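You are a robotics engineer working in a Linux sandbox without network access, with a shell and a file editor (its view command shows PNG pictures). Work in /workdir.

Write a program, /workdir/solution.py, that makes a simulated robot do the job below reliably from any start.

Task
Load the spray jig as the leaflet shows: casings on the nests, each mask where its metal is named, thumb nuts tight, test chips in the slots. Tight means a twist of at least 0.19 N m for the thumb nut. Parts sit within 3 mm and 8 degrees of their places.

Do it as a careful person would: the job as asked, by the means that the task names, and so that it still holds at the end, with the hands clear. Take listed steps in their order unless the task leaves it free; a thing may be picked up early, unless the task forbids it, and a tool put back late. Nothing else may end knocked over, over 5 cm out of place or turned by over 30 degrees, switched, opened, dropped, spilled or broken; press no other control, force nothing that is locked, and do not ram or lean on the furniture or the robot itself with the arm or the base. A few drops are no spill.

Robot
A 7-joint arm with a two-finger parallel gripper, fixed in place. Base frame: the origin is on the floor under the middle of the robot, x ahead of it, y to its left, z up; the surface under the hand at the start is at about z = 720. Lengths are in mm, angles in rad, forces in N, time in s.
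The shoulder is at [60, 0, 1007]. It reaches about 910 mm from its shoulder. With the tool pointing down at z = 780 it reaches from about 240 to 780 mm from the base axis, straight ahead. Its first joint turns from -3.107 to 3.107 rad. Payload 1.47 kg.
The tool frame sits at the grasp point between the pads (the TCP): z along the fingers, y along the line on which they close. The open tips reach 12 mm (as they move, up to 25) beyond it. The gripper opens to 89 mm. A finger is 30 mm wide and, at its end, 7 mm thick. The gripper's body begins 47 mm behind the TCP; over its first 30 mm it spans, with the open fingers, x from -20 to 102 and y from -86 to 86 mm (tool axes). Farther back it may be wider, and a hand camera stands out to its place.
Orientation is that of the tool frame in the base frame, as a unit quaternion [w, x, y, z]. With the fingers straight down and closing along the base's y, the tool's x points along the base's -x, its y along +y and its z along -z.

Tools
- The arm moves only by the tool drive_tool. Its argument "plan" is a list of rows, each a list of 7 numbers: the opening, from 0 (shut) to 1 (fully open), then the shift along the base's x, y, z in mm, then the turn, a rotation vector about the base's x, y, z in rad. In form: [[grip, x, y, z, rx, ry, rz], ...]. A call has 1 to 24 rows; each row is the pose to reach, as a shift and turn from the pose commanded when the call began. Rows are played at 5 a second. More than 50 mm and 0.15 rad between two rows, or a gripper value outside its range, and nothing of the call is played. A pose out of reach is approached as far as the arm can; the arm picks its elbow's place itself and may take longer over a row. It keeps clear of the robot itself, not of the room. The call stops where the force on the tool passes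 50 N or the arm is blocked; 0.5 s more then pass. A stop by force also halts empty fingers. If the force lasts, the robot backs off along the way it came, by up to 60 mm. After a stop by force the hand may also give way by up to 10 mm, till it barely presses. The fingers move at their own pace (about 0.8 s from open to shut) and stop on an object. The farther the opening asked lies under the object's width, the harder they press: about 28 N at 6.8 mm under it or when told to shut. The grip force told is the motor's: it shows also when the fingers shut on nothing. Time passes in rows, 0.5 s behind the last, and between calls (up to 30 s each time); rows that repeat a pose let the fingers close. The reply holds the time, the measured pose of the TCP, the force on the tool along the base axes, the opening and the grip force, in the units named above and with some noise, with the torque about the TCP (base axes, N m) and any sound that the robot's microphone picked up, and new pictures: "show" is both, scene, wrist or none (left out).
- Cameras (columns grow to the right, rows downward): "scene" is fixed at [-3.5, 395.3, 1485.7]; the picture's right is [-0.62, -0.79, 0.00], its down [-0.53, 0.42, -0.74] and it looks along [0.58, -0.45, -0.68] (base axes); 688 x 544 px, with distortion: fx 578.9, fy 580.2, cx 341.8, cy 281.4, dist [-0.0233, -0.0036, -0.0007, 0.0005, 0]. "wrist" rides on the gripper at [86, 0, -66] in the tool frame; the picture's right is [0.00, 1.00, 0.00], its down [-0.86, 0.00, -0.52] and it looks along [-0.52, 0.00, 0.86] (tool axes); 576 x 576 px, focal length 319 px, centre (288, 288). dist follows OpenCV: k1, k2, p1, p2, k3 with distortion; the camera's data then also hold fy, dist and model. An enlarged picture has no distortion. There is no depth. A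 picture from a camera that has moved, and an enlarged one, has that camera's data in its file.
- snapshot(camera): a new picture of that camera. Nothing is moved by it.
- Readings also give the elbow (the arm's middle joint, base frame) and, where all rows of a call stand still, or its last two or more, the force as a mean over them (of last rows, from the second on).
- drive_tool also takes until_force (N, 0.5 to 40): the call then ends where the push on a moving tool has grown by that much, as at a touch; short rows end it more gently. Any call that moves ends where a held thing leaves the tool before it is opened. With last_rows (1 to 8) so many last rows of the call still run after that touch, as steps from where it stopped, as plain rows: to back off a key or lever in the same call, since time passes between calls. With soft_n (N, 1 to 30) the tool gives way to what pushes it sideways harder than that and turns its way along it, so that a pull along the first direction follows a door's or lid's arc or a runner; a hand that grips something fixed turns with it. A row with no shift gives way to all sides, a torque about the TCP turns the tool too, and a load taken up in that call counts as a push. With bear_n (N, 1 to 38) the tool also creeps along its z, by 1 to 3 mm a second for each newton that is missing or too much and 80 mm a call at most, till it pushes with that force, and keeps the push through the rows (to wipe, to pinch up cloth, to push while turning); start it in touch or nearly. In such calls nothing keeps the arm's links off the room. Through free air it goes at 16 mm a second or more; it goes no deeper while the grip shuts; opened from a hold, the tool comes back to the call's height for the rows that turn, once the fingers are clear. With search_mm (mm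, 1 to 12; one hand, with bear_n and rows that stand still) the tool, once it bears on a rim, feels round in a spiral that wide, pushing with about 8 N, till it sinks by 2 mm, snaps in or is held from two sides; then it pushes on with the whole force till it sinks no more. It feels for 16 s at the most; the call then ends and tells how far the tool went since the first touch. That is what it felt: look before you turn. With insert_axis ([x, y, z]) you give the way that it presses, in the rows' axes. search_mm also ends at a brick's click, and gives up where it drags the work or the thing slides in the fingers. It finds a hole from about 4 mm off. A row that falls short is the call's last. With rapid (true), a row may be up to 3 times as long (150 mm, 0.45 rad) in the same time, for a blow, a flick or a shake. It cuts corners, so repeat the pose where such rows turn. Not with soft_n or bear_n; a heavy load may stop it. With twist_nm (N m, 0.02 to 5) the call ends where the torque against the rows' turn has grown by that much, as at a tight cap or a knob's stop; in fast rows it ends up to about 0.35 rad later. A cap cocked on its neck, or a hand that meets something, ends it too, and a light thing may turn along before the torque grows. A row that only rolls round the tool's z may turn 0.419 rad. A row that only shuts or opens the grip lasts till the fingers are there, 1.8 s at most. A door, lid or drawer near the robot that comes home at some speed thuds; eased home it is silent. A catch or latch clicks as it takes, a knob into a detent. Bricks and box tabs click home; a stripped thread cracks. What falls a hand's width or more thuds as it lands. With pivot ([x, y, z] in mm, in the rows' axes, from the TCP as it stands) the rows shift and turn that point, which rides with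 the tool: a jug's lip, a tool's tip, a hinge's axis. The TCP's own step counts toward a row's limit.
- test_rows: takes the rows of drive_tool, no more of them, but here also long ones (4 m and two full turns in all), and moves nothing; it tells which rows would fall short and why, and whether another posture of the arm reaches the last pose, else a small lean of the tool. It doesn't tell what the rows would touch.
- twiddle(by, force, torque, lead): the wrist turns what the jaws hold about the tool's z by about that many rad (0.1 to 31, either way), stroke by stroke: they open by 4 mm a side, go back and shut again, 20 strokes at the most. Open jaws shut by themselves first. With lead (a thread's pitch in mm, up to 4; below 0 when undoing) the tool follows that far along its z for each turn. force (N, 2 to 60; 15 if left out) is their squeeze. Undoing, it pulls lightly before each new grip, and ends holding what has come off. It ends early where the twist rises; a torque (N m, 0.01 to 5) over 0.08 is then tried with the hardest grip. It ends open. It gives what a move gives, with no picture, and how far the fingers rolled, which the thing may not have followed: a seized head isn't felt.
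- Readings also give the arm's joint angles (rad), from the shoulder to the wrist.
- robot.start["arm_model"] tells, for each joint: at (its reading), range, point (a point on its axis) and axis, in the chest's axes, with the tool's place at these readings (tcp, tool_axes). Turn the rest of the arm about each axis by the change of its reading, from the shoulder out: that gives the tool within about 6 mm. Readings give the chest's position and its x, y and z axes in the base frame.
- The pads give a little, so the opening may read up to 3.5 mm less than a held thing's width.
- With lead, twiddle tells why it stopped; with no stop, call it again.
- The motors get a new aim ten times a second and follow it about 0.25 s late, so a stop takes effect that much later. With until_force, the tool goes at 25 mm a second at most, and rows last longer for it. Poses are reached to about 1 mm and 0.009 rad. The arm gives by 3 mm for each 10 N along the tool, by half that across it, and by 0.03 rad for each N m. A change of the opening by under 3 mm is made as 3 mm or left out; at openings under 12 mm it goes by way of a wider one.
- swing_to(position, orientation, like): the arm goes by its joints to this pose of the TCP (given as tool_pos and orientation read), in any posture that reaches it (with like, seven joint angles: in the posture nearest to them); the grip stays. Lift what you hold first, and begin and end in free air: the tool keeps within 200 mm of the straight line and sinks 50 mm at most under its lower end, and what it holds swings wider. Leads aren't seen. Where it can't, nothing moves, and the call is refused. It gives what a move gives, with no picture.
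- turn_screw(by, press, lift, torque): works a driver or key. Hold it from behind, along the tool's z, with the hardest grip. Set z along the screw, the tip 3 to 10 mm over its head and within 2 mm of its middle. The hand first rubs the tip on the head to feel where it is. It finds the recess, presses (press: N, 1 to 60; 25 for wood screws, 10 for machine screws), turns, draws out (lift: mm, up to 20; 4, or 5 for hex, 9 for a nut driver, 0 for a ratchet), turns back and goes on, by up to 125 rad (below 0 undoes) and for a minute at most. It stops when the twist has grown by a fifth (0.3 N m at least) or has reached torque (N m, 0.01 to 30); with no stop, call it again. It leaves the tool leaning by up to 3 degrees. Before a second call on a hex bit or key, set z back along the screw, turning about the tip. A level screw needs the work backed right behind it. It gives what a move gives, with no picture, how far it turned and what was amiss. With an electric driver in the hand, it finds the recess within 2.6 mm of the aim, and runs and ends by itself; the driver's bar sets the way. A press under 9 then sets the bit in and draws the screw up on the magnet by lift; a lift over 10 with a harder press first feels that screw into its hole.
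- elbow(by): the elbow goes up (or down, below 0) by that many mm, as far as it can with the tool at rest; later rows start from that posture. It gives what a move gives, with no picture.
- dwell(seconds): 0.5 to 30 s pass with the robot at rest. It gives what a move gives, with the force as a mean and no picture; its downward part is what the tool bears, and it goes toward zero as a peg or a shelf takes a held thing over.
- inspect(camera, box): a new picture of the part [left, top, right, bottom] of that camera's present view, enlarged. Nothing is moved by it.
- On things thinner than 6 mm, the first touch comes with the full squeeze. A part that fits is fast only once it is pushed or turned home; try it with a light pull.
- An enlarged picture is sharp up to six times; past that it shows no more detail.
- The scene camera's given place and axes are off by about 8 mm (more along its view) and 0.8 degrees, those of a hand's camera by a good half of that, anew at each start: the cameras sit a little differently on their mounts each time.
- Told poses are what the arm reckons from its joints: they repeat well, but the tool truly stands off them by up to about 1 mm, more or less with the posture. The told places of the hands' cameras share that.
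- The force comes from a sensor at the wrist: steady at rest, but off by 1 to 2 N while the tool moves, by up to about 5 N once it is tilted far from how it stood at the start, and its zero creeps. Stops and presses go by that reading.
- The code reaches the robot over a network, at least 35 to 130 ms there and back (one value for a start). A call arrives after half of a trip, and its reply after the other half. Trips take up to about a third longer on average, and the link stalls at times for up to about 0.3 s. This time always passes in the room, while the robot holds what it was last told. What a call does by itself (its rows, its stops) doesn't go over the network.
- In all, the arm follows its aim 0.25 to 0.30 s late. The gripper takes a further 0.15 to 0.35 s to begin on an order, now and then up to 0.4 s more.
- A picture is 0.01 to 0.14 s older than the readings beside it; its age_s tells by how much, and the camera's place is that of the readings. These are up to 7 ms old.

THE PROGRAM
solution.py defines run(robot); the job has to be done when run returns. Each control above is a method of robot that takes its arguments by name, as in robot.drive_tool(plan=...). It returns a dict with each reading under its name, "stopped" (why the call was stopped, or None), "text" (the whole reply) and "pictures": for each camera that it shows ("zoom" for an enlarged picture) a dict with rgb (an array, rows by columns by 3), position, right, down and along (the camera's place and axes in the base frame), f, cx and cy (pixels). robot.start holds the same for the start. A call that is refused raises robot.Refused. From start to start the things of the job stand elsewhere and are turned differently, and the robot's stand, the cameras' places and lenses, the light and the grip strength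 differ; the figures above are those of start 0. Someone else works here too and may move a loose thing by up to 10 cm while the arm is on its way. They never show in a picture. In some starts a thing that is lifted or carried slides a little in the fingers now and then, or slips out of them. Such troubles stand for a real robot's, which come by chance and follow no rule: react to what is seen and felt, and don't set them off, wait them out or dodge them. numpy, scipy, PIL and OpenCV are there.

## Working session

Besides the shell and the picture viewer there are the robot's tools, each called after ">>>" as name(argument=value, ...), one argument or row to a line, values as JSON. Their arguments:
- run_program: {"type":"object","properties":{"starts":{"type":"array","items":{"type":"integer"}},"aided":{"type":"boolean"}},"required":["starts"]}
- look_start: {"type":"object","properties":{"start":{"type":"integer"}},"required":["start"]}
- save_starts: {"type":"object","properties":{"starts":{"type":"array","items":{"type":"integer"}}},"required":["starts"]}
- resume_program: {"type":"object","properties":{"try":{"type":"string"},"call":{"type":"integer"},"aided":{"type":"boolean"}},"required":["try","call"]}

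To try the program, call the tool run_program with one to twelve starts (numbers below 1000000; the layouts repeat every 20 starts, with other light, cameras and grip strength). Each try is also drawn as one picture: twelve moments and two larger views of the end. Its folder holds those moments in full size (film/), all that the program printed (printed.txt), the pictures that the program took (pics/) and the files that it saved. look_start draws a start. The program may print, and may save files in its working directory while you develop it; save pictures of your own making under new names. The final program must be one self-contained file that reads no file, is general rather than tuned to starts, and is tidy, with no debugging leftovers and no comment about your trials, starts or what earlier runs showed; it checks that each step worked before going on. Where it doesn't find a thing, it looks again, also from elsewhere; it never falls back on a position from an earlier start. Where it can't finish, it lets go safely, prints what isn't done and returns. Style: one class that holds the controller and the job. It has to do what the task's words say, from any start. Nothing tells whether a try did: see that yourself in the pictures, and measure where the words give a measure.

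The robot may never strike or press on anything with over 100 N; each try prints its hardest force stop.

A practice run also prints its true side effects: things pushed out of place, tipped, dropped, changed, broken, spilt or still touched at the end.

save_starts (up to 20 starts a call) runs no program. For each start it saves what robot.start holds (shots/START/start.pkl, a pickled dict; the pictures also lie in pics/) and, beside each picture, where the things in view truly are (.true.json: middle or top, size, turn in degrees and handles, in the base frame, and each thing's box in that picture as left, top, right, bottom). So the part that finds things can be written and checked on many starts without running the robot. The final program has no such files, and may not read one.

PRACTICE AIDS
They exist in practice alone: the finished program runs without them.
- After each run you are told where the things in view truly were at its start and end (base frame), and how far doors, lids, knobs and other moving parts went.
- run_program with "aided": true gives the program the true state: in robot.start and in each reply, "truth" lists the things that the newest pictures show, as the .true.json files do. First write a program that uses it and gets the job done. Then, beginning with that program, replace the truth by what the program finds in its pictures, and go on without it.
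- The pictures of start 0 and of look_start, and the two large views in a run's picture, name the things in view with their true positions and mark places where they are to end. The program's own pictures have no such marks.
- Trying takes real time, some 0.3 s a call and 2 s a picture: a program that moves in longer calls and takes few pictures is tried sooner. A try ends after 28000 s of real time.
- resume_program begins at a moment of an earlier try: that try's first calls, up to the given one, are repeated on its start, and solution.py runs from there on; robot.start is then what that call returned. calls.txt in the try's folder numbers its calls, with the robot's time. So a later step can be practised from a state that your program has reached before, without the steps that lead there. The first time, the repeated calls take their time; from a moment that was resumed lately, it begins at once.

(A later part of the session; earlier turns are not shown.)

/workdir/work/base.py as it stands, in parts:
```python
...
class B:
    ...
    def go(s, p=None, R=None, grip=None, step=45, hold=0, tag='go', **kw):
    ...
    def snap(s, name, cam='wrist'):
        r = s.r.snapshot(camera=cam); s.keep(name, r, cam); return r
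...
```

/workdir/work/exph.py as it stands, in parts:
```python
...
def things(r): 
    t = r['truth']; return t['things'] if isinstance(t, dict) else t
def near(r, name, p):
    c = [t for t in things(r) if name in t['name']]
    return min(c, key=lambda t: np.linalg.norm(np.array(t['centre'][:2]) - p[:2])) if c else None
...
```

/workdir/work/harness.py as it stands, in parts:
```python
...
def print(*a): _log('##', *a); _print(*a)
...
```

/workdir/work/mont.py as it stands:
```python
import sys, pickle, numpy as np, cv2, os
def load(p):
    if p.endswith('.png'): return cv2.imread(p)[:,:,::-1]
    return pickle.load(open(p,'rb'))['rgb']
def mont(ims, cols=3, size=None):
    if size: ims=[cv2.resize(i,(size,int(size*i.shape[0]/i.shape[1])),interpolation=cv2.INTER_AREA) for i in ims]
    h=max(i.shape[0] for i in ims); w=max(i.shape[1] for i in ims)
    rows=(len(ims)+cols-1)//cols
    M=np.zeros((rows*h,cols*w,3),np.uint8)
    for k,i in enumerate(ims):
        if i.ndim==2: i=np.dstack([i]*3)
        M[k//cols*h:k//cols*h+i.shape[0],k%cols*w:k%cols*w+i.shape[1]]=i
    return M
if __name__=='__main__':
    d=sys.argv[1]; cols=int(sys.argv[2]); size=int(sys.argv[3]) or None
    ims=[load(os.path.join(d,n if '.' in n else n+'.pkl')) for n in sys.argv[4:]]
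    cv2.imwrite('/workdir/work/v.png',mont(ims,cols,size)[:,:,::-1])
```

```bash
cd /workdir; sed -n 431,860p work/ctl.py
```

```text
            return False
        for part in self.parts:
            if part.seat and part.seat.base is base:
                part.pose = found @ inv(base.pose) @ part.pose
        base.pose = found
        return True

    def candidates(self, view, kind, guesses, spacing=50):
        """Spots in the view where the thing's colour and outline show: (score, pose), best first."""
        alike = cv2.blur((colour_gap(colours(view), kind.colour) < 2) * view.clear.astype(np.float32), (13, 13))
        alike = cv2.dilate(alike, np.ones((spacing, spacing), np.uint8))
        found = []
        for spot in lattice(self.mat.min(axis=0) - (100, 75, 0), self.mat.max(axis=0) + (25, 75, 0), spacing):
            if sample(alike, project(view, spot)[None, None], cv2.BORDER_CONSTANT)[0, 0] > 0.4:
                score, guess = scan(view, kind, [nudged(guess, spot) for guess in guesses], 0.58 * spacing)[0]
                if score > 0.45 and colour_gap(colour_of(view, [apply(guess, kind.points)]), kind.colour) < 2.6:
                    found.append((score, guess))
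        return sorted(found, key=lambda entry: -entry[0])

    def is_new(self, kind, found):
        """Whether a thing could stand so without being inside one that is known."""
        cores = [apply(inv(found), thing.pose[:3, 3]) for thing in (self.holder, *self.parts) if thing]
        return all(np.any(np.abs(core) > kind.points.max(axis=0) + 2) for core in cores)

    def find_upright(self, views, kind, count):
        """Poses of up to count things of a kind that stand upright beside the jig."""
        guesses = [resting(kind, -Z, yaw, 0 * Z) for yaw in yaws(kind)]
        entries = [(score, guess, view) for view in views for score, guess in self.candidates(view, kind, guesses)]
        jig, poses = self.jig.kind.points, []
        for score, guess, view in sorted(entries, key=lambda entry: -entry[0]):
            at = apply(inv(self.jig.pose), guess[:3, 3])
            on_jig = np.all((at > jig.min(axis=0))[:2] & (at < jig.max(axis=0))[:2])
            if len(poses) == count or score < 0.68 or on_jig or not self.is_new(kind, guess):
                continue
            if all(norm((guess - other)[:3, 3]) > 22 for other in poses):
                found, score = refine([view], kind, guess, (5, 5, 0, 0, 0, 0.15), 4)
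                if score > 0.7:
                    poses.append(found)
        return poses

    def lacking(self, kind):
        return sum(seat.kind is kind for seat in self.seats) - sum(part.kind is kind for part in self.parts)

    def take_stock(self):
        """Find anew every part that is not on the jig; look from elsewhere while any is lacking."""
        self.parts = [part for part in self.parts if self.is_loaded(part) or part.inspected]
        for shift, lean in ((0 * X, 0.3), (-110 * X, 0.3), (50 * X, 0.55)):
            views = self.overview(shift, lean)
            self.find_jig_again(views[1])
            self.find_holder(views)
            for kind in (*MASKS, CASING, NUT):
                if self.lacking(kind):
                    for found in self.find_upright(views, kind, self.lacking(kind)):
                        self.add_part(kind, found)
            for kind in (*MASKS, CASING, NUT, CHIP):
                if self.lacking(kind):
                    self.search_odd(views, kind)
            if not any(self.lacking(seat.kind) for seat in self.seats):
                return

    def find_jig_again(self, view):
        """Catch up with a jig that has been pushed farther than following it allows for."""
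        view = without(view, [solid for part in self.parts for solid in solids_of(part)])
        spread = (5, 5, 0, 0, 0, 0.05)
        before = refine([view], JIG, self.jig.pose, spread, 4)
        _, guess = scan(view, JIG, [nudged(self.jig.pose, turn=yaw * Z) for yaw in np.arange(-0.9, 0.9, 0.05)], 110)[0]
        found, score = max(before, refine([view], JIG, guess, spread, 6), key=lambda entry: entry[1])
        if score > 0.3:
            for part in self.parts:
                if self.is_loaded(part):
                    part.pose = found @ inv(self.jig.pose) @ part.pose
            self.jig.pose = found

    def find_holder(self, views):
        """Find the chips' holder, and see which of its slots have a chip."""
        if not self.holder:
            for found in self.find_upright(views, HOLDER, 1):
                self.holder = SimpleNamespace(kind=HOLDER, pose=found)
                self.holder_seats = [make_seat(CHIP, self.holder, pose((x, 0, 14)), 15) for x in (-25, 25)]
        empty = [seat for seat in self.holder_seats if not self.part_on(seat)]
        if empty and self.lacking(CHIP):
            view = self.look_at(self.holder.pose[:3, 3], 190, lean=-0.15)
            self.follow(self.holder, view)
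            for seat in empty:
                found, score = refine([view], CHIP_HEAD, pose_of(seat), (1, 1, 0, 0, 0, 0.03), 2)
                if score > 0.62 and self.lacking(CHIP):
                    self.add_part(CHIP, found, seat)

    def add_part(self, kind, found, seat=None, inspected=False):
        self.parts.append(SimpleNamespace(kind=kind, pose=found, seat=seat, inspected=inspected))

    def search_odd(self, views, kind):
        """Look for parts that lie askew, upside down or on top of something."""
        guesses = all_ways(kind, 5 * Z)[::5]
        entries = [entry for view in views for entry in self.candidates(
            without(view, [solid for part in self.parts if part.kind is kind for solid in solids_of(part)]),
            kind, guesses, 70)]
        tried = []
        for _, guess in sorted(entries, key=lambda entry: -entry[0]):
            spot = guess[:3, 3]
            if self.lacking(kind) and len(tried) < 4 and self.is_new(kind, guess) and all(
                    norm(spot - other) > 35 for other in tried):
                tried.append(spot)
                self.search_near(kind, spot, 30)

    def search_near(self, kind, spot, reach):
        """Look at a spot from three sides for a part that lies any way. Tells if it was found."""
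        spot = np.array([spot[0], spot[1], self.level + 10])
        if self.opening < FULL_OPENING:
            self.jaws(FULL_OPENING)
        ahead = np.arctan2(spot[1], spot[0])
        views = [self.look_at(spot, 190, ahead + heading, lean) for heading, lean in ((-1.1, 0), (0, 0.45), (1.1, 0))]
        found = self.identify(views, kind, spot, reach)
        if found is None:
            return False
        self.add_part(kind, found, inspected=True)
        part = self.parts[-1]
        for seat in self.seats + self.holder_seats:
            if seat.kind is kind and not self.part_on(seat) and self.is_seated(kind, found, seat):
                part.seat, seat.done = seat, kind is not NUT
        return True

    def identify(self, views, kind, spot, reach):
        """The pose of a part near the spot that all the views bear out, or None."""
        guesses, fits = all_ways(kind, spot), []
        known = [solid for part in self.parts if part.kind is kind for solid in solids_of(part)]
        for view in views:
            eye = view.camera[:3, 3]
            for _, guess in scan(without(view, known), kind, guesses, reach)[:8]:
                ray = (guess[:3, 3] - eye) / (guess[2, 3] - eye[2])
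                slid = [nudged(guess, ray * (z - guess[2, 3])) for z in self.level + np.arange(-6, 56, 5)]
                found = max(slid, key=lambda trial: sum(
                    scan(other, kind, [trial], 3)[0][0] for other in views if other is not view))
                for span in (6, 2.5):
                    found, score = refine(views, kind, found, (5, 5, 5, 0.3, 0.3, 0.3), span)
                colour = np.median([colour_of(other, [apply(found, kind.points)]) for other in views], axis=0)
                if self.is_new(kind, found) and colour_gap(colour, kind.colour) < 3:
                    fits.append((score, found))
        score, found = max(fits, key=lambda entry: entry[0], default=(0, None))
        return found if score > 0.62 else None

    def is_seated(self, kind, found, seat):
        wanted = pose_of(seat)
        if kind is NUT:
            # A nut may be anywhere along its thread.
            wanted = nudged(wanted, np.clip(found[2, 3] - wanted[2, 3], -6, 0) * Z)
        distance, turn = misfit(kind, found, wanted)
        return distance < 2.2 and turn < 0.1

    def sits(self, part, view):
        """Whether the view shows the part in its seat."""
        kind = CHIP_HEAD if part.kind is CHIP else part.kind
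        above = [solid for other in self.parts if other is not part and other.pose[2, 3] > part.pose[2, 3] + 5
                 for solid in solids_of(other)]
        found, score = refine([without(view, above)], kind, part.pose, (2, 2, 0.7, 0.04, 0.04, 0.1), 3)
        return score > 0.55 and self.is_seated(part.kind, found, part.seat)

    def see_in_hand(self):
        """Measure how the held part lies in the fingers. Tells whether that succeeded."""
        held = self.held
        kind, expected = held.part.kind, self.tool @ held.inside
        wrist = self.robot.start["pictures"]["wrist"]
        uv = project(make_view(wrist, self.tool @ self.mount), apply(expected, kind.points))
        half = int(min(np.ptp(uv, axis=0).max() / 2 + 30, 280))
        middle = np.clip((uv.min(axis=0) + uv.max(axis=0)) / 2, half, wrist["rgb"].shape[0] - half).astype(int)
        view = self.look([int(edge) for edge in (*(middle - half), *(middle + half))])
        across, along = self.tool[:3, 1], self.tool[:3, 2]
        guesses = [nudged(expected, slide * along, turn * across)
                   for slide in (0, 4, 8, -4) for turn in np.arange(-0.75, 0.8, 0.15)]
        starts = [expected] + [guess for _, guess in scan(view, kind, guesses, 9, along)[:4]]
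        fits = [refine([view], kind, start, (2, 1, 2, 0.03, 0.08, 0.05), 2, self.tool) for start in starts]
        best = int(np.argmax([score + 0.05 * (index == 0) for index, (_, score) in enumerate(fits)]))
        found, score = fits[best]
        if score > 0.5:
            held.inside = inv(self.tool) @ found
        held.part.pose = self.tool @ held.inside
        return score > 0.5

    # ------------------------------------------------------------ planning

    def free_spots(self, part, count=3):
        """Spots on the mat with room for the part and the hand, nearest to the part first."""
        height = self.height_map(part.kind.radius + 30, but=part)
        spots = lattice(self.mat.min(axis=0) + (35, 35, 0), self.mat.max(axis=0) - (35, 35, 0), 12)
        stretch = np.maximum(norm(spots[:, :2] - self.shoulder[:2], axis=1) - WRIST_REACH + 80, 0)
        cost = norm(spots - part.pose[:3, 3], axis=1) + 10 * stretch + 100 * (height(spots) - self.level)
        chosen = []
        for spot in spots[np.argsort(cost)]:
            if len(chosen) < count and all(norm(spot - other) > 60 for other in chosen):
                chosen.append(spot * (1, 1, 0) + self.level * Z)
        return chosen

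    def stopovers(self, part):
        """Places where a part may be set down to be gripped anew, each with its cost."""
        kind = part.kind
        found = [(seat, turn, 6.0) for seat in self.holder_seats
                 if kind is CHIP and not self.part_on(seat) for turn in kind.turns]
        for rank, spot in enumerate(self.free_spots(part)):
            found += [(make_seat(kind, None, resting(kind, down, yaw, spot)), np.eye(4),
                       10 + 0.3 * rank + 8 * (down[2] > -0.5))
                      for down in kind.rests for yaw in np.arange(12) * np.pi / 6]
        return found

    def plan(self, part, seats):
        """The easiest grip on a part that also serves for putting it on a seat, or on the way to one."""
        holds = []
        for hold, side in product(part.kind.grips, (1, -1)):
            across = side * part.pose[:3, :3] @ hold.axis
            if abs(across[2]) < 0.7:
                plumb = frame(apply(part.pose, hold.centre), across, across * across[2] - Z)
                holds += [(hold, plumb @ pose(turn=lean * Y)) for lean in np.arange(-0.64, 1.3, 0.08)]
        goals = [(seat, turn, -norm(pose_of(seat)[:2, 3]) / 500) for seat in seats for turn in part.kind.turns]
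        height = self.height_map(2, but=part)
        for goals in (goals, self.stopovers(part)):
            plan = holds and self.best_plan(part, holds, goals, height)
            if plan:
                return plan
        self.lose(part, f"there is no way to grip the {part.kind.name}")

    def best_plan(self, part, holds, goals, height):
        picks = np.array([tool for _, tool in holds])
        puts = np.array([pose_of(seat) @ turn @ inv(part.pose) for seat, turn, _ in goals])[None] @ picks[:, None]
        costs = self.strain(picks)[:, None] + self.strain(puts) + [cost for _, _, cost in goals]
        costs += 0.05 * np.abs(wrapped(heading_of(puts) - heading_of(picks)[:, None]))
        costs += self.random.uniform(0, 0.02 * self.mishaps, costs.shape)
        screwed = part.kind is NUT and goals[0][0].base is self.jig
        if screwed:
            costs[puts[..., 2, 2] > -np.cos(0.045)] = np.inf
        best = None
        for index in np.argsort(costs, axis=None)[:1500]:
            pick, goal = np.unravel_index(index, costs.shape)
            if costs[pick, goal] >= (best.cost if best else np.inf):
                break
            hold, (seat, turn, _) = holds[pick][0], goals[goal]
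            offset, cost = self.best_bite(part, hold, picks[pick], puts[pick, goal], height, screwed)
            cost += costs[pick, goal] + self.strain(picks[pick] @ offset) + self.strain(puts[pick, goal] @ offset)
            cost -= self.strain(picks[pick]) + self.strain(puts[pick, goal])
            if cost < (best.cost if best else np.inf):
                best = SimpleNamespace(cost=cost, width=hold.width, seat=seat, turn=turn,
                                       inside=inv(picks[pick] @ offset) @ part.pose)
        return best

    def is_thin(self, part):
        return np.ptp(apply(part.pose, part.kind.points)[:, 2]) < 7

    def best_bite(self, part, hold, pick, put, height, centred):
        """Where on the pads to take the part so that the hand is clear at both ends of the move."""
        tip = reach_of_tips(hold.width)
        side = 0 if centred else 12
        offsets = lattice((-side, 0, -tip - 4), (side, 0, -tip + 12), 1)
        offsets = offsets[offsets[:, 0] % 3 == 0]
        wall = apply(inv(pick) @ part.pose, hold.wall) - offsets[:, None]
        bitten = hold.length * ((np.abs(wall[..., 0]) < 15) & (wall[..., 2] < tip)).mean(axis=1)
        costs = 0.25 * np.maximum(10 - bitten, 0) + 0.03 * (hold.length - bitten) + 0.03 * np.abs(offsets[:, 0])
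        costs += 0.004 * offsets[:, 2] + 0.1
        cloud = np.vstack([hand_points(hold.width), hand_points(hold.width + ROOM_TO_GRIP)])
        usable = np.flatnonzero(bitten > 2.5)
        gap = 0.0 if self.is_thin(part) or CHIP is part.kind else 1.7
        for tool in (pick, put):
            points = apply(tool, cloud)
            points = points[points[:, 2] < height(points).max() + 45] + offsets[usable, None] @ tool[:3, :3].T
            usable = usable[(points[..., 2] - height(points)).min(axis=1, initial=99) > gap]
        if not len(usable):
            return np.eye(4), np.inf
        best = usable[costs[usable].argmin()]
        return pose(offsets[best]), costs[best]

    # ------------------------------------------------------------ picking and putting

    def pick(self, part, plan):
        tool = part.pose @ inv(plan.inside)
        back = unit(Z - tool[:3, 1] * tool[2, 1])
        self.opening = plan.width + ROOM_TO_GRIP
        self.travel(nudged(tool, 42 * back))
        self.see_again(part, self.look())
        tool = part.pose @ inv(plan.inside)
        self.move(nudged(tool, 30 * back))
        self.feel_to(nudged(tool, 5 * back), 5)
        beyond = 2.5 if self.is_thin(part) else 0
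        if self.feel_to(nudged(tool, -beyond * back)) > beyond + 2.5:
            self.lose(part, f"the fingers met something beside the {part.kind.name}")
        self.jaws(plan.width - 9)
        if abs(self.reading["opening"] - plan.width + 0.5) > 3:
            self.jaws(plan.width + ROOM_TO_GRIP)
            self.lose(part, f"the fingers did not close on the {part.kind.name}")
        inside = inv(self.tool) @ part.pose
        inside[1, 3] = plan.inside[1, 3]
        self.held = SimpleNamespace(part=part, width=plan.width, inside=inside)
        part.seat = None

    def see_again(self, part, view):
        """Measure a part from close by, and notice if it or one beside it has been moved."""
        kind = CHIP_HEAD if part.seat and part.kind is CHIP else part.kind
        guesses = [nudged(part.pose, turn=yaw * Z) for yaw in (0, -0.12, 0.12)]
        _, guess = scan(view, kind, guesses, 4)[0]
        fits = [refine([view], kind, start, (3, 3, 0, 0, 0, 0.1), 2) for start in (part.pose, guess)]
        found, score = max(fits, key=lambda entry: entry[1])
        if score < (0.5 if part.inspected or part.seat else 0.75):
            self.lose(part, f"the {part.kind.name} is not as it was")
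        part.pose = found
        for other in self.parts:
            inside = sample(view.clear, project(view, apply(other.pose, other.kind.points))[None], cv2.BORDER_CONSTANT)
            if not other.seat and other is not part and inside.all() and scan(view, other.kind, [other.pose], 4)[0][0] < 0.3:
                self.lose(other, f"a {other.kind.name} has been moved")

    def put(self, seat, turn):
        """Carry the held part to a seat, lower it in by feel, let go and see that it sits."""
        held, part = self.held, self.held.part
        self.carry(pose_of(seat) @ turn @ inv(held.inside))
        hover = self.aim
        for offset in np.vstack([0 * Z, 0 * Z, arc((0, 0), 1.0, 0, 90, 360, 4), arc((0, 0), 1.8, 0, 45, 315, 4)]):
            seen = self.see_in_hand()
            if seat.base:
                self.follow(seat.base, self.look())
            tool = nudged(pose_of(seat) @ turn @ inv(held.inside), pose_of(seat)[:3, :3] @ offset)
            if seat.base and not (seen and self.can_seat(seat, tool)):
                raise RuntimeError(f"the {part.kind.name} has shifted in the fingers")
            self.move(nudged(tool, max(hover[2, 3] - tool[2, 3], seat.depth + 6) * Z), 12)
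            self.feel_to(nudged(tool, (seat.depth + 3) * Z), 5)
            self.feel_to(nudged(tool, -2.5 * Z))
            proud = self.tool[2, 3] - tool[2, 3]
            if not seat.base or proud < max(0.3 * seat.depth, 2.5):
                break
            self.move(nudged(self.aim, (hover[2, 3] - self.aim[2, 3]) * Z), 8)
        else:
            raise RuntimeError(f"the {part.kind.name} does not go into its place")
        part.pose, part.seat, part.inspected = pose_of(seat) @ turn, seat if seat.base else None, False
        self.held = None
        if part.kind is NUT and part.seat:
            self.screw_down(part)
            return
        self.let_go(held.width)
        if not part.seat:
            self.lose(part, f"the {part.kind.name} was set down to be gripped anew")
        if not self.sits(part, self.look()):
            self.lose(part, f"the {part.kind.name} does not sit right")
        seat.done = True

    def can_seat(self, seat, tool):
        """Whether the hand fits in, with the part as it now lies in the fingers."""
        held = self.held
        if seat.kind is NUT and (tool[2, 2] > -np.cos(0.06) or norm((tool - pose_of(seat))[:2, 3]) > 1.8):
            return False
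        lowest = self.lowest(tool, hand_points(held.width + ROOM_TO_GRIP), self.height_map(0, but=held.part))
        return np.isfinite(self.strain(tool)) and lowest < tool[2, 3] + 0.25 * seat.depth

    def let_go(self, width):
        self.jaws(width + ROOM_TO_GRIP)
        self.move(nudged(self.aim, 45 * unit(Z - self.aim[:3, 1] * self.aim[2, 1])), 15)

    def set_aside(self):
        """Set the held part down on a free spot, as nearly upright as the hand can manage."""
        held, part = self.held, self.held.part
        part.pose = self.tool @ held.inside
        height, cloud = self.height_map(2, but=part), hand_points(held.width + ROOM_TO_GRIP)
        options = [(0.0, nudged(self.tool, (self.free_spots(part, 1)[0] - part.pose[:3, 3]) * (1, 1, 0)), 30.0)]
        for seat, turn, cost in self.stopovers(part):
            tool = pose_of(seat) @ turn @ inv(held.inside)
            if not seat.base and np.isfinite(self.strain(tool)):
                options.append((self.lowest(tool, cloud, height) - tool[2, 3], tool, cost))
        _, tool, _ = min(options, key=lambda option: max(option[0], 0) + self.strain(option[1]) + option[2])
        self.carry(tool)
        self.feel_to(nudged(self.aim, -25 * Z))
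        part.pose = self.tool @ held.inside
        self.parts = [other for other in self.parts if other is not part]
        self.held, self.astray = None, part
        self.let_go(held.width)

    # ------------------------------------------------------------ the thumb nuts

    def screw_down(self, part):
        """Run a nut down its stud and tighten it."""
        if norm((self.tool - part.pose)[:3, 3]) > 35:
            self.reach_for_nut(part)
        for _ in range(8):
            self.reading = self.robot.twiddle(by=25, torque=0.15, lead=1.0)
            self.aim, self.opening = self.tool, self.reading["opening"]
            if self.reading["stopped"] and self.tighten():
                self.let_go(26)
                part.pose = nudged(pose_of(part.seat), -5.5 * Z)
                if not self.sits(part, self.look()):
                    break
                part.seat.done = True
                return
            if not self.nut_is_there():
                break
        self.lose(part, "the thumb nut did not screw down")

    def reach_for_nut(self, part):
        tool = hand_pose(part.pose[:3, 3] + (reach_of_tips(26) - 4) * Z, np.arctan2(*part.pose[1::-1, 3]), 0)
        self.opening = 26 + ROOM_TO_GRIP
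        self.travel(nudged(tool, 30 * Z))
        if self.feel_to(tool, 4) > 2.5:
            self.lose(part, "the fingers met something beside the thumb nut")

    def nut_is_there(self):
        self.jaws(17)
        return abs(self.reading["opening"] - 25.5) < 3

    def twist(self, count):
        """The mean torque with which the nut resists, over several readings."""
        total = 0
        for _ in range(count):
            self.drive([self.aim])
            total += self.reading["ft_torque"][2]
        return total / count

    def tighten(self):
        """Turn on in small steps till the wrist feels the nut hold well over the twist asked for."""
        if self.reading["joint angles"][6] > 1.2:
            self.move(nudged(self.aim, turn=1.5 * Z))
        idle = self.twist(8)
        self.jaws(0)
        if abs(self.reading["opening"] - 25.5) > 3:
            return False
        for _ in range(24):
            self.drive([nudged(self.aim, turn=-0.04 * Z)])
            if self.reading["ft_torque"][2] - idle > 1.2 * TIGHT and self.twist(6) - idle > 1.45 * TIGHT:
                return True
        return self.twist(10) - idle > 1.25 * TIGHT


def run(robot):
    JigLoader(robot).run()
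```

```bash
cd /workdir; grep -n "nut\|twiddle" runs/011_start1/log.txt | head -12; awk '/do_stage \(.mask/{f=1} f' runs/011_start1/log.txt | head -24 | cut -c1-220; ls runs/011_start1 runs/011_start1/film; cat work/show.py; cat work/off.py
```

```text
89:314/229 plan thumb nut [ 541.3 -315.3  735.3    0.     0.    -3.8] -> [ 630.8 -190.2  772.7    0.     0.     0.2] w 26 cost -1.29 in [ 0.  -0.  21.8] head/lean [(-0.59, -0.0), (-0.52, -0.0)]
96:357/249 twiddle [630.2, -191.1, 798.5] 2.967 2 [0.1, 0.0, -0.1] q7 0.201 op 0.0 the grip shut on nothing
99:## Trying again: the thumb nut did not screw down
100:379/268 identify thumb nut [ 630. -191.  737.] [ 643.1 -147.9  749.7  -91.8   77.5  -54.2] [0.8  0.8  0.79 0.79 0.71 0.68 0.66 0.61]
101:## Trying again: there is no way to grip the thumb nut
102:403/276 identify thumb nut [ 643. -148.  737.] [ 643.3 -148.1  749.5   91.7   75.9  128.5] [0.86 0.86 0.85 0.85 0.85 0.72 0.71 0.67]
103:## Trying again: there is no way to grip the thumb nut
104:427/284 identify thumb nut [ 643. -148.  737.] [ 643.3 -147.9  749.   -90.    70.3  -53.7] [0.85 0.85 0.83 0.83 0.76 0.71 0.69 0.65]
105:## Trying again: there is no way to grip the thumb nut
106:452/292 identify thumb nut [ 643. -148.  737.] [ 643.4 -148.   749.6  -93.2   73.9  -56.5] [0.83 0.83 0.83 0.83 0.71 0.7  0.69 0.69]
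107:## Trying again: there is no way to grip the thumb nut
108:477/300 identify thumb nut [ 643. -148.  737.] [ 643.6 -148.   749.4  -92.7   77.9  -55.9] [0.84 0.83 0.83 0.83 0.8  0.69 0.66 0.66]
314/229 do_stage ('mask',)
314/229 plan thumb nut [ 541.3 -315.3  735.3    0.     0.    -3.8] -> [ 630.8 -190.2  772.7    0.     0.     0.2] w 26 cost -1.29 in [ 0.  -0.  21.8] head/lean [(-0.59, -0.0), (-0.52, -0.0)]
317/232 see_again [-1.92 -0.26  0.    0.    0.   -0.15] [0.96 0.95]
322/235 feel_to [ 0.1  -0.37 -0.16  0.04 -0.25  0.02] [-0.1, -0.1, -0.1] False
324/236 pick op 25.5 27.5 err [-0.41  0.   -0.16 -0.18 -0.19  0.02]
332/244 see_in_hand [-0.83  0.37  0.43 -0.89 -0.82 -2.41] [0.99 0.99 0.99 0.99 0.99]
332/245 follow [-0.54 -0.58  0.38  0.    0.    0.01] [0.27]
336/248 feel_to [ 0.21 -0.39  1.87 -0.03  0.22  0.1 ] [0.4, -1.3, -2.6] True
357/249 twiddle [630.2, -191.1, 798.5] 2.967 2 [0.1, 0.0, -0.1] q7 0.201 op 0.0 the grip shut on nothing
363/257 twist 0.0
364/258 tighten False [ 630.2 -191.1  798.5 -178.8   -0.9  -22.4] 0.0
## Trying again: the thumb nut did not screw down
379/268 identify thumb nut [ 630. -191.  737.] [ 643.1 -147.9  749.7  -91.8   77.5  -54.2] [0.8  0.8  0.79 0.79 0.71 0.68 0.66 0.61]
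## Trying again: there is no way to grip the thumb nut
403/276 identify thumb nut [ 643. -148.  737.] [ 643.3 -148.1  749.5   91.7   75.9  128.5] [0.86 0.86 0.85 0.85 0.85 0.72 0.71 0.67]
## Trying again: there is no way to grip the thumb nut
427/284 identify thumb nut [ 643. -148.  737.] [ 643.3 -147.9  749.   -90.    70.3  -53.7] [0.85 0.85 0.83 0.83 0.76 0.71 0.69 0.65]
## Trying again: there is no way to grip the thumb nut
452/292 identify thumb nut [ 643. -148.  737.] [ 643.4 -148.   749.6  -93.2   73.9  -56.5] [0.83 0.83 0.83 0.83 0.71 0.7  0.69 0.69]
## Trying again: there is no way to grip the thumb nut
477/300 identify thumb nut [ 643. -148.  737.] [ 643.6 -148.   749.4  -92.7   77.9  -55.9] [0.84 0.83 0.83 0.83 0.8  0.69 0.66 0.66]
## Trying again: there is no way to grip the thumb nut
502/308 identify thumb nut [ 644. -148.  737.] [ 643.1 -148.1  748.7   95.2   84.   132.5] [0.85 0.85 0.84 0.84 0.71 0.67 0.67 0.62]
## Trying again: there is no way to grip the thumb nut
runs/011_start1:
calls.txt
film
film.png
log.txt
meta.pkl
pics
printed.txt
solution.py

runs/011_start1/film:
00_0s.png
01_43s.png
02_83s.png
03_124s.png
04_174s.png
05_242s.png
06_302s.png
07_420s.png
08_590s.png
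09_743s.png
10_894s.png
11_1000s.png
from off import *
import os
KINDS={k.name:k for k in (CASING,*MASKS,NUT,CHIP,HOLDER,JIG)}
def loadrun(d):
    meta,fits=pickle.load(open(f'{d}/meta.pkl','rb'))
    fs=sorted(glob.glob(d+'/pics/*.png'),key=lambda f:int(os.path.basename(f).split('_')[0]))[2:]
    for m,f in zip(meta,fs[-len(meta):]): m['file']=f
    return {m['n']:m for m in meta},fits
def getview(d,m):
    rgb=cv2.imread(m['file'])[:,:,::-1]
    v=make_view(dict(rgb=rgb,f=m['f'],cx=m['centre'][0]+.5,cy=m['centre'][1]+.5),m['camera']); v.tool=m['tool']
    return v if m['zoom'] else without(v,[apply(m['tool'],s) for s in hand_solids(m['opening'])])
if __name__=='__main__':
    d='runs/'+sys.argv[1]; M,F=loadrun(d); ims=[]
    for a in sys.argv[3:]:
        raw=a.endswith('r'); n=int(a.rstrip('r')); n=max(k for k in M if k<=n); v=getview(d,M[n]); best={}
        for name,st,T,sc,ns in F:
            key=(name,tuple((T[:2,3]/25).round()))
            if n in ns and sc>best.get(key,(0,))[0]: best[key]=(sc,T)
        im=draw(v,[] if raw else [(KINDS[k[0]],T) for k,(sc,T) in best.items()]).copy(); cv2.putText(im,str(n),(5,20),0,0.7,(255,255,0),2); ims.append(im)
    c=int(sys.argv[2]); out(ims,c,min(576,1920//c))
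import sys; sys.path.insert(0,'/workdir/work')
from vis import *
import pickle,time,glob
from mont import mont
np.set_printoptions(precision=2,suppress=True,linewidth=170)
def L(d,n): return pickle.load(open(f'{d}/{n}.pkl','rb'))
def tool(p):
    w,x,y,z=p['orientation']; return pose(p['tool_pos'],Rotation.from_quat([x,y,z,w]).as_rotvec())
M0=frame((86.5,0,-67),np.array([-0.856,0,-0.517]),np.array([-0.517,0,0.856]))
def V(d,n,M=M0):
    p=L(d,n); T=tool(p); v=make_view(p,T@M); v=without(v,[apply(T,s) for s in hand_solids(p['opening'])]); v.tool=T; v.p=p; return v
def draw(v,items,crop=None,s=1,size=None):
    im=(255*(v.rgb/255.)**0.7).astype(np.uint8); im[v.clear==0]=im[v.clear==0]*0.8+(40,0,0)
    im=cv2.resize(im,None,fx=s,fy=s,interpolation=cv2.INTER_CUBIC)
    for kind,T in items:
        o=observe(v,kind,inv(v.camera)@T,0.6); uv=project(v,apply(T,o.points))
        for (u,w),g,wt in zip(uv,o.gap,o.weight):
            u,w=int(round((u+.5)*s-.5)),int(round((w+.5)*s-.5))
            if 0<=u<im.shape[1] and 0<=w<im.shape[0]: im[w:w+1+(s>1),u:u+1+(s>1)]=(0,255,255) if wt>.5 and abs(g)<0.6+.7*o.pixel else (255,0,0)
    if crop is not None:
        u,w=(project(v,items[0][1][:3,3])*s).astype(int); c=crop*s; im=np.pad(im,((c,c),(c,c),(0,0))); u=np.clip(u,0,im.shape[1]-2*c); w=np.clip(w,0,im.shape[0]-2*c); im=im[w:w+2*c,u:u+2*c]
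    return im
def out(ims,cols,size=None): cv2.imwrite('/workdir/work/v.png',mont(ims,cols,size)[:,:,::-1])
def pp(T): return np.r_[T[:3,3],np.degrees(Rotation.from_matrix(T[:3,:3]).as_euler('xyz'))]

try: CAL=pickle.load(open('/workdir/work/cal.pkl','rb'))
except Exception: pass
def things(p):
    t=p['truth']; return t['things'] if isinstance(t,dict) else t
```

```bash
cd /workdir; cat work/exp2.py work/exp3.py; sed -n 1,88p work/exp4.py | cut -c1-200; cat work/base.py | cut -c1-200
```

```text
def tell(b, r):
    b.last = r; b.sync()
    print('   >>', [l for l in r['text'].split('\n') if not l.startswith(('chest', 'elbow', 'orientation', 'gripper'))])
def run(robot):
    b = B(robot); b.quiet = True
    for k, (xy, sy, tq) in enumerate((((540, -315), -190, 0.25), ((540, -377), -105, 0.3), ((540, -439), -20, 0.4))):
        b.go([xy[0], xy[1], 820], down(np.pi), grip=0.5)
        t = near(b.snap(f'npre{k}'), 'nut', np.array(xy))
        b.go([*t['centre'][:2], 790]); t = near(b.snap(f'nnear{k}'), 'nut', np.array(xy))
        tcp = np.array([*t['centre'][:2], 731.5 + 24.8]) + OFF
        b.go(tcp + [0, 0, 25]); b.go(tcp, step=10); b.go(grip=0.15, hold=2); b.log('grip')
        b.go(tcp + [0, 0, 60]); t2 = near(b.snap(f'nheld{k}'), 'nut', b.p); b.zoom(f'nheldz{k}', [208, 310, 368, 470])
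        goal = np.array([630, sy, 767 + 28.3]) + OFF
        b.go(goal + [0, 0, 20]); t3 = near(b.snap(f'nhov{k}'), 'nut', b.p)
        b.go(goal + [0, 0, 3], step=10); b.log('above', goal, b.cR)
        b.go(goal - [0, 0, 8], step=1.5, until_force=4); b.log('down', goal, b.cR)
        print(show(t), show(t2), show(t3), show(near(b.snap(f'non{k}'), 'nut', b.p)))
        for j in range(4):
            r = robot.twiddle(by=25, torque=tq, lead=1.0); tell(b, r)
            print(show(near(b.snap(f'ntw{k}_{j}'), 'nut', b.p)))
            if r['stopped']: break
        b.go(grip=0.5, hold=1); b.go(b.cp + [0, 0, 40]); print(b.last['joint angles']); b.go(R=down(np.pi)); print(b.last['joint angles']); b.snap(f'ndone{k}')
    for k, (xy, sy) in enumerate((((510, 230), 32), ((510, 280), -242))):
        b.go([xy[0], xy[1], 850], down(np.pi / 2), grip=0.3)
        t = near(b.snap(f'ppre{k}'), 'chip', np.array(xy))
        tcp = np.array([*t['centre'][:2], 758 + 24.4]) + OFF
        b.go(tcp + [0, 0, 25]); b.snap(f'pnear{k}'); b.go(tcp, step=10); b.go(grip=0.0, hold=2); b.log('grip')
        b.go(tcp + [0, 0, 70], step=15); t2 = near(b.snap(f'pheld{k}'), 'chip', b.p); b.zoom(f'pheldz{k}', [218, 280, 358, 420])
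        goal = np.array([630, sy, 754 + 51.4]) + OFF
        b.go([630, sy, 850], down(np.pi)); b.go(goal + [0, 0, 12]); t3 = near(b.snap(f'phov{k}'), 'chip', b.p);  b.zoom(f'phovz{k}', [218, 250, 358, 390])
        b.go(goal + [0, 0, 3], step=10); b.log('above', goal, b.cR)
        b.go(goal - [0, 0, 20], step=1.5, until_force=4); b.log('down', goal, b.cR)
        print(show(t), show(t2), show(t3), show(near(b.snap(f'pon{k}'), 'chip', b.p)))
        b.go(grip=0.2, hold=1); b.go(b.cp + [0, 0, 50]); b.snap(f'pdone{k}')
    b.go([600, -105, 880], down(np.pi, 0.3), grip=1.0); b.snap('end')
def run(robot):
    b = B(robot); b.quiet = True; b.grip = 0.45
    print(b.last['joint angles'], b.last['tool_pos'])
    b.go(R=Rot.from_euler('z', 1.0) * b.cR)
    b.go(grip=0.0, hold=3)
    for i in range(22):
        b.go(R=Rot.from_euler('z', -0.04) * b.cR, hold=2)
        r = b.snap('a'); t = near(r, 'nut', b.p); j = near(r, 'jig', b.p)
        print(i, b.last['ft_torque'], b.last['contact_force'], b.last['opening'], b.last['gripper_force'], round(np.degrees((b.R * down(0).inv()).as_euler('zyx')[0]), 1), show(t), show(j))
    b.go(grip=0.45, hold=2); b.go(b.cp + [0, 0, 50])
def aim(b, target, yaw, lean, dist):
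    R = down(yaw, lean); cam = np.array(target) - R.apply([-0.516, 0, 0.856]) * dist
    b.go(cam - R.apply([86, 0, -66]), R, hold=1)
class Lost(Exception): pass
LOG = []
def held(b, name, tag):
    t = near(b.snap(tag), name, b.p)
    if t is None or np.linalg.norm(np.array(t['centre']) - b.p) > 55:
        LOG.append(f'{tag} LOST {show(t)} at {b.p} t={b.last["clock"]} op={b.last["opening"]}')
        raise Lost
    LOG.append(f'{tag} {b.R.inv().apply(np.array(t["centre"]) - b.p).round(0)} yaw {t["yaw"]} tilt {t["tilt"]} F {b.last["gripper_force"]} op {b.last["opening"]} t={b.last["clock"]}')
    return t
def lost(b, tag):
    p = b.p
    b.go(p + [0, 0, 60], grip=1.0); b.go([p[0] - 50, p[1], 880], down(np.pi, 0.3))
    r = b.snap('lost' + tag); LOG.append('   after: ' + str([(t['name'], *show(t)) for t in things(r) if t['tilt'] > 3 or np.linalg.norm(np.array(t['centre'][:2]) - p[:2]) < 70]))
def put(b, t, tag, name, xy, yaw, zb, half, lift, depth, opening):
    da = yaw - np.radians(t['yaw']) if yaw is not None else 0
    da = (da + np.pi) % (2 * np.pi) - np.pi
    Z = Rot.from_euler('z', da); R = Z * b.cR
    goal = np.array([*xy, zb + half]) + OFF + Z.apply(b.p - (np.array(t['centre']) + OFF))
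    b.go([goal[0], goal[1], max(b.cp[2], goal[2] + lift)], R); b.go(goal + [0, 0, lift], R); held(b, name, tag + 'hov')
    b.go(goal + [0, 0, depth], step=10); b.go(goal - [0, 0, 3], step=2, until_force=4)
    LOG.append(f'{tag} down {b.p - goal}')
    if name == 'nut': b.last = b.r.twiddle(by=5, lead=1.0); b.sync()
    b.go(grip=opening, hold=2); b.go(b.cp + [0, 0, 50]); LOG.append(f'{tag} done {show(near(b.snap(tag + "done"), name, goal))}')
def look(b, name, xy, tag, z, yaw, grip):
    xy = np.array(xy, float)
    for i in range(3):
        lean = lean_for([*xy, 755], yaw)
        b.go([xy[0] - 20, xy[1], z], down(yaw, lean), grip=grip)
        t = near(b.snap(tag + 'pre'), name, xy)
        if np.linalg.norm(t['centre'][:2] - xy) < 4: break
        LOG.append(f'{tag} MOVED {xy} {show(t)} t={b.last["clock"]}'); xy = np.array(t['centre'][:2])
    return t, lean
def job(b):
    s = 1 if b.last['joint angles'][6] > 0 else -1
    b.go((b.p + [562, -95, 970]) / 2, down(s * 1.6)); b.go([562, -95, 970], down(np.pi, 0.3), hold=1); b.snap('ov0')
    J = [625, -105, 740]
    for k, (yaw, lean, dist) in enumerate([(1.7,0,230),(3.14,0.55,210),(3.14,-0.15,210),(4.5,0,230)]):
        aim(b, J, yaw, lean, dist); b.snap(f'cal{k}')
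    b.go([562, -345, 970], down(np.pi, 0.3), hold=1); b.snap('ov1')
    b.go([562, 155, 970], down(np.pi, 0.3), hold=1); b.snap('ov2')
    jobs = [((585,220),(-1,-20)),((655,290),(1,-20)),((585,290),(-1,-105)),((725,220),(1,-105)),((655,220),(-1,-190)),((725,290),(1,-190))]
    for k, (xy, (sg, sy)) in enumerate(jobs):
        try:
            t, lean = look(b, 'casing', xy, f'c{k}', 820, np.pi, 0.55); a = np.radians(t['yaw'] + 90)
            g = np.array(t['centre']) * [1, 1, 0] - 8.5 * np.array([np.cos(a), np.sin(a), 0]) + OFF
            R = down(a if sg < 0 else a + np.pi, lean); tcp = g + [0, 0, 730 + 15 * np.sin(lean)] - R.apply([0, 0, 24.5])
            b.go(tcp + [0, 0, 30], R); b.snap(f'c{k}near'); b.go(tcp, step=10); b.go(grip=0.25, hold=2)
            b.go(tcp + [0, 0, 45]); t = held(b, 'casing', f'c{k}held')
            put(b, t, f'c{k}', 'casing', (630 + 28 * sg, sy), -sg * np.pi / 2, 742, 7.5, 31, 14, 0.5)
        except Lost: lost(b, f'c{k}')
    for k, (name, xy, sy) in enumerate((('copper', (665, -317), -190), ('brass', (665, -402), -20), ('steel', (665, -487), -105))):
        try:
            t, lean = look(b, name, xy, f'm{k}', 840, np.pi, 0.8)
            R = down(np.radians(t['yaw'] + 270), lean); tcp = np.array([*t['centre'][:2], 733 + 10 * np.sin(lean)]) + OFF - R.apply([0, 0, 22])
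            b.go(tcp + [0, 0, 35], R); b.snap(f'm{k}near'); b.go(tcp, step=10); b.go(grip=0.4, hold=2)
            b.go(tcp + [0, 0, 50]); t = held(b, name, f'm{k}held')
            put(b, t, f'm{k}', name, (630, sy), -np.pi / 2, 738, 11, 40, 25, 0.75)
        except Lost: lost(b, f'm{k}')
    for k, (xy, sy) in enumerate((((540, -315), -190), ((540, -377), -105), ((540, -439), -20))):
        try:
            t, lean = look(b, 'nut', xy, f'n{k}', 810, np.pi, 0.5)
            tcp = np.array([*t['centre'][:2], 731.5 + 24.8]) + OFF
            b.go(tcp + [0, 0, 25], down(np.pi)); b.snap(f'n{k}near'); b.go(tcp, step=10); b.go(grip=0.15, hold=2)
            b.go(tcp + [0, 0, 60]); t = held(b, 'nut', f'n{k}held')
            put(b, t, f'n{k}', 'nut', (630, sy), None, 767, 8, 15, 3, 0.5)
            b.go(R=down(np.pi))
        except Lost: lost(b, f'n{k}')
    for k, (xy, sy) in enumerate((((510, 230), 32), ((510, 280), -242))):
        try:
            t, lean = look(b, 'chip', xy, f'p{k}', 850, np.pi, 0.3)
            tcp = np.array([*t['centre'][:2], 758 + 24.4]) + OFF
            b.go(tcp + [0, 0, 25], down(np.radians(t['yaw'] + 180))); b.snap(f'p{k}near'); b.go(tcp, step=10); b.go(grip=0.0, hold=2)
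            b.go(tcp + [0, 0, 70], step=15); t = held(b, 'chip', f'p{k}held')
            put(b, t, f'p{k}', 'chip', (630, sy), 0, 740, 20, 26, 17, 0.2)
        except Lost: lost(b, f'p{k}')
    b.go([562, -95, 900], down(np.pi, 0.3), grip=1.0, hold=1); b.snap('end')
def run(robot):
    import traceback, io, contextlib
    b = B(robot); b.quiet = True
    out = io.StringIO()
    try:
        with contextlib.redirect_stdout(out): job(b)
    except Exception: LOG.append(traceback.format_exc())
    open('log.txt', 'w').write('\n'.join(LOG) + '\n' + out.getvalue())
    print('\n'.join(l[:200] for l in LOG if 'LOST' in l or 'MOVED' in l or 'Error' in l))
import numpy as np, cv2, pickle
from scipy.spatial.transform import Rotation as Rot
np.set_printoptions(precision=2, suppress=True)
def down(yaw=0.0, pitch=0.0):
    return Rot.from_euler('z', yaw) * Rot.from_euler('y', pitch) * Rot.from_quat([0, 1, 0, 0])
class B:
    def __init__(s, robot):
        s.r = robot; s.last = robot.start; s.grip = 1.0; s.sync(); s.quiet = False
    def sync(s): s.cp = s.p; s.cR = s.R
    @property
    def p(s): return np.array(s.last['tool_pos'], float)
    @property
    def R(s):
        w, x, y, z = s.last['orientation']; return Rot.from_quat([x, y, z, w])
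    def go(s, p=None, R=None, grip=None, step=45, hold=0, tag='go', **kw):
        p = s.cp if p is None else np.array(p, float); R = s.cR if R is None else R
        if grip is not None: s.grip = grip
        for _ in range(5):
            d = p - s.cp; rv = (R * s.cR.inv()).as_rotvec()
            n = max(1, int(np.ceil(max(np.linalg.norm(d) / step, np.linalg.norm(rv) / 0.14))))
            m = min(n, 24 - hold)
            rows = [[s.grip, *(d * (i + 1) / n), *(rv * (i + 1) / n)] for i in range(m)]
            rows += [rows[-1]] * hold
            s.last = s.r.drive_tool(plan=[[float(v) for v in r] for r in rows], **kw)
            s.cp = s.cp + d * m / n; s.cR = Rot.from_rotvec(rv * m / n) * s.cR
            if s.last['stopped'] or 'bear_n' in kw: s.sync(); break
            if m == n: break
        if not s.quiet or s.last['stopped']: s.log(tag, p, R)
        return s.last
    def log(s, tag, p=None, R=None):
        l = s.last
        print(tag, s.p, '' if p is None else f'e {s.p - p} {(s.R * R.inv()).as_rotvec() * 1000}', 'F', l['contact_force'], 'op', l['opening'], l['gripper_force'], 't', l['clock'], (l['stopped'] or '')
    def keep(s, name, r, cam):
        pickle.dump(dict(r['pictures'][cam], tool_pos=s.last['tool_pos'], orientation=s.last['orientation'], opening=s.last['opening'], truth=r.get('truth')), open(name + '.pkl', 'wb'))
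    def snap(s, name, cam='wrist'):
        r = s.r.snapshot(camera=cam); s.keep(name, r, cam); return r
    def zoom(s, name, box, cam='wrist'):
        r = s.r.inspect(camera=cam, box=box); s.keep(name, r, 'zoom'); return r
```

```bash
cd /workdir; cat work/exph.py; sed -n 225,252p runs/011_start1/calls.txt | cut -c1-200; python3 - <<'E'
import json,glob
f=sorted(glob.glob('shots/1/pics/*scene*.true.json')+glob.glob('shots/1/*.true.json'))
print(f)
t=json.load(open(f[0]))
t=t['things'] if isinstance(t,dict) else t
for x in t:
    if 'nut' in x['name'] or 'jig' in x['name']: print(x)
E
```

```text
def tip(w): return 12 + np.sqrt(55**2 - (w/2 - 9)**2) - 42.04
def things(r): 
    t = r['truth']; return t['things'] if isinstance(t, dict) else t
def near(r, name, p):
    c = [t for t in things(r) if name in t['name']]
    return min(c, key=lambda t: np.linalg.norm(np.array(t['centre'][:2]) - p[:2])) if c else None
def lean_for(p, yaw):
    for lean in np.arange(0, 0.6, 0.02):
        W = np.array(p) - down(yaw, lean).apply([0, 0, 247])
        if np.linalg.norm(W - [60, 0, 1007]) < 700: return lean
    return 0.6
OFF = np.array([0.3, -0.5, 0])
def show(t): return t and (t['centre'], t['yaw'], t['tilt'])
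225 310.8 s drive_tool
226 312.1 s drive_tool
227 312.2 s snapshot
228 313.6 s drive_tool
229 313.7 s snapshot
230 316.4 s drive_tool
231 317.4 s drive_tool
232 317.4 s snapshot
233 318.5 s drive_tool
234 320.3 s drive_tool
235 321.5 s drive_tool
236 323.6 s drive_tool
237 324.9 s drive_tool
238 326.1 s drive_tool
239 327.5 s drive_tool
240 328.9 s drive_tool
241 329.9 s drive_tool
242 331.1 s drive_tool
243 332.1 s drive_tool
244 332.1 s inspect
245 332.3 s snapshot
246 333.4 s drive_tool
247 334.1 s drive_tool
248 335.5 s drive_tool
249 356.6 s twiddle
250 357.4 s drive_tool
251 358.1 s drive_tool
252 358.9 s drive_tool
['shots/1/pics/000_scene.true.json']
{'name': 'thumb nut', 'centre': [540.0, -315.0, 736.0], 'size': [26.0, 26.0, 16.0], 'yaw': -90.0, 'tilt': 0, 'foot_top_z': [728.0, 744.0], 'box': [446, 253, 458, 265]}
{'name': 'thumb nut', 'centre': [540.0, -377.0, 736.0], 'size': [26.0, 26.0, 16.0], 'yaw': -90.0, 'tilt': 0, 'foot_top_z': [728.0, 744.0], 'box': [463, 238, 476, 250]}
{'name': 'thumb nut', 'centre': [540.0, -439.0, 736.0], 'size': [26.0, 26.0, 16.0], 'yaw': -90.0, 'tilt': 0, 'foot_top_z': [728.0, 744.0], 'box': [481, 223, 493, 235]}
{'name': 'spray jig', 'centre': [625.0, -105.0, 747.0], 'size': [300.0, 126.0, 39.0], 'yaw': -90.0, 'tilt': 0, 'foot_top_z': [728.0, 767.0], 'box': [277, 240, 425, 357]}
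{'name': 'spray jig board', 'centre': [625.0, -95.0, 733.0], 'size': [860.0, 330.0, 26.0], 'yaw': -90.0, 'tilt': 0, 'foot_top_z': [720.0, 746.0], 'box': [130, 165, 538, 501]}
```

```bash
cd /workdir; python3 work/show.py 011_start1 3 244 245r 245 262r
```

```text
(no output)
```

View /workdir/work/v.png

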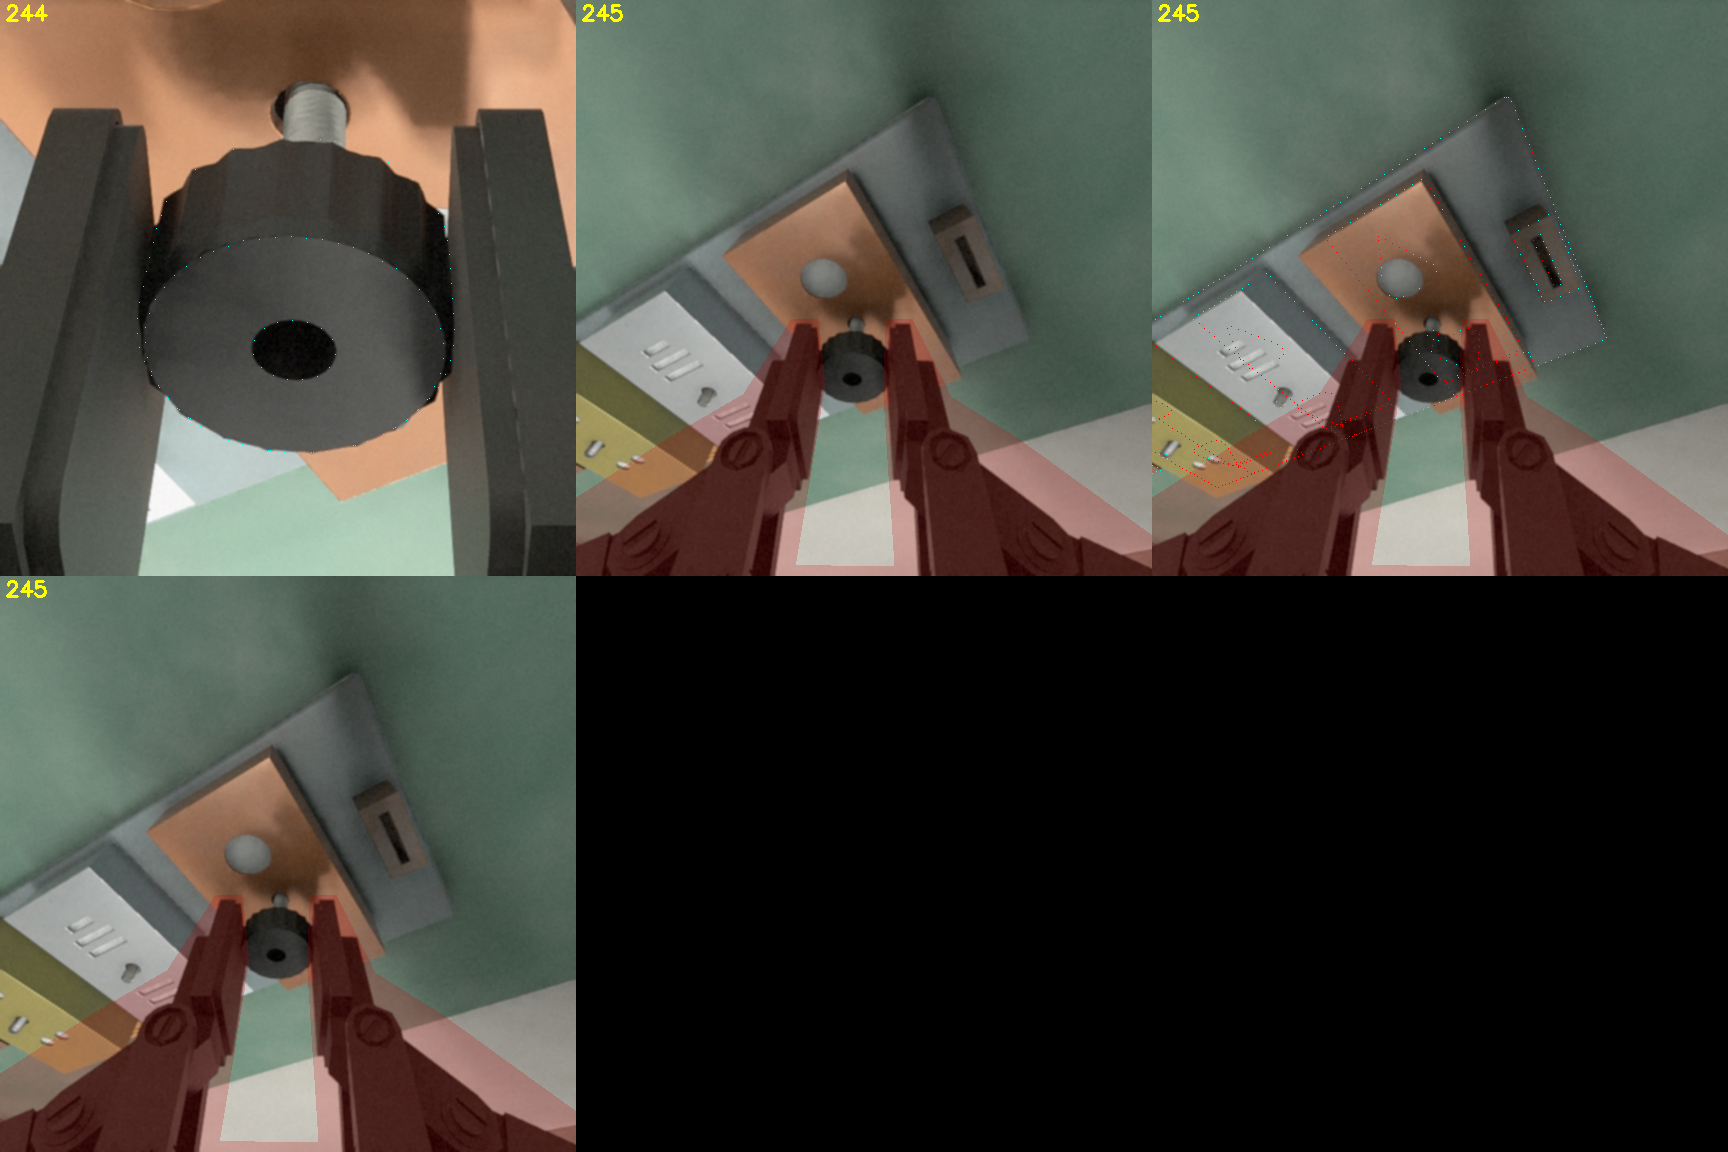

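```bash
cd /workdir; cat > work/exp5.py <<'E'
def run(robot):
    b = B(robot); b.quiet = True; b.grip = 17/89
    def nut(): 
        t = near(b.snap('a'), 'nut', b.p); return np.array(t['centre']), t['tilt'], t['yaw']
    r = b.snap('a'); print([(t['name'], t['centre']) for t in things(r) if 'jig' in t['name'] or 'mask' in t['name']])
    c, tilt, _ = nut(); print(c, tilt, b.p, b.last['joint angles'])
    top = b.p + [630, -190, 782] - c
    for dx, dy in ((0,0),(0.8,0),(1.5,0),(2.2,0),(3,0),(0,-0.8),(0,-1.5),(0,-2.2),(0,1.5),(-1.5,0)):
        b.go(top + [dx, dy, 0], hold=1); c0 = nut()[0]; p0 = b.p
        b.go(b.cp - [0, 0, 14], step=1.0, until_force=4); c1, tilt, _ = nut(); p1 = b.p; f1 = b.last['contact_force']
        b.go(hold=3); 
        print((dx, dy), 'nut', c0, '->', c1, tilt, 'tool', p0, p1 - p0, f1, b.last['contact_force'], b.p - p1)
        b.go(b.cp + [0, 0, 7], step=1.0, until_force=5)
        if b.last['stopped']: print('  HELD', b.p - p1, b.last['contact_force'], nut()); break
E
cat work/base.py work/exph.py work/exp5.py > solution.py
```

```text
(no output)
```

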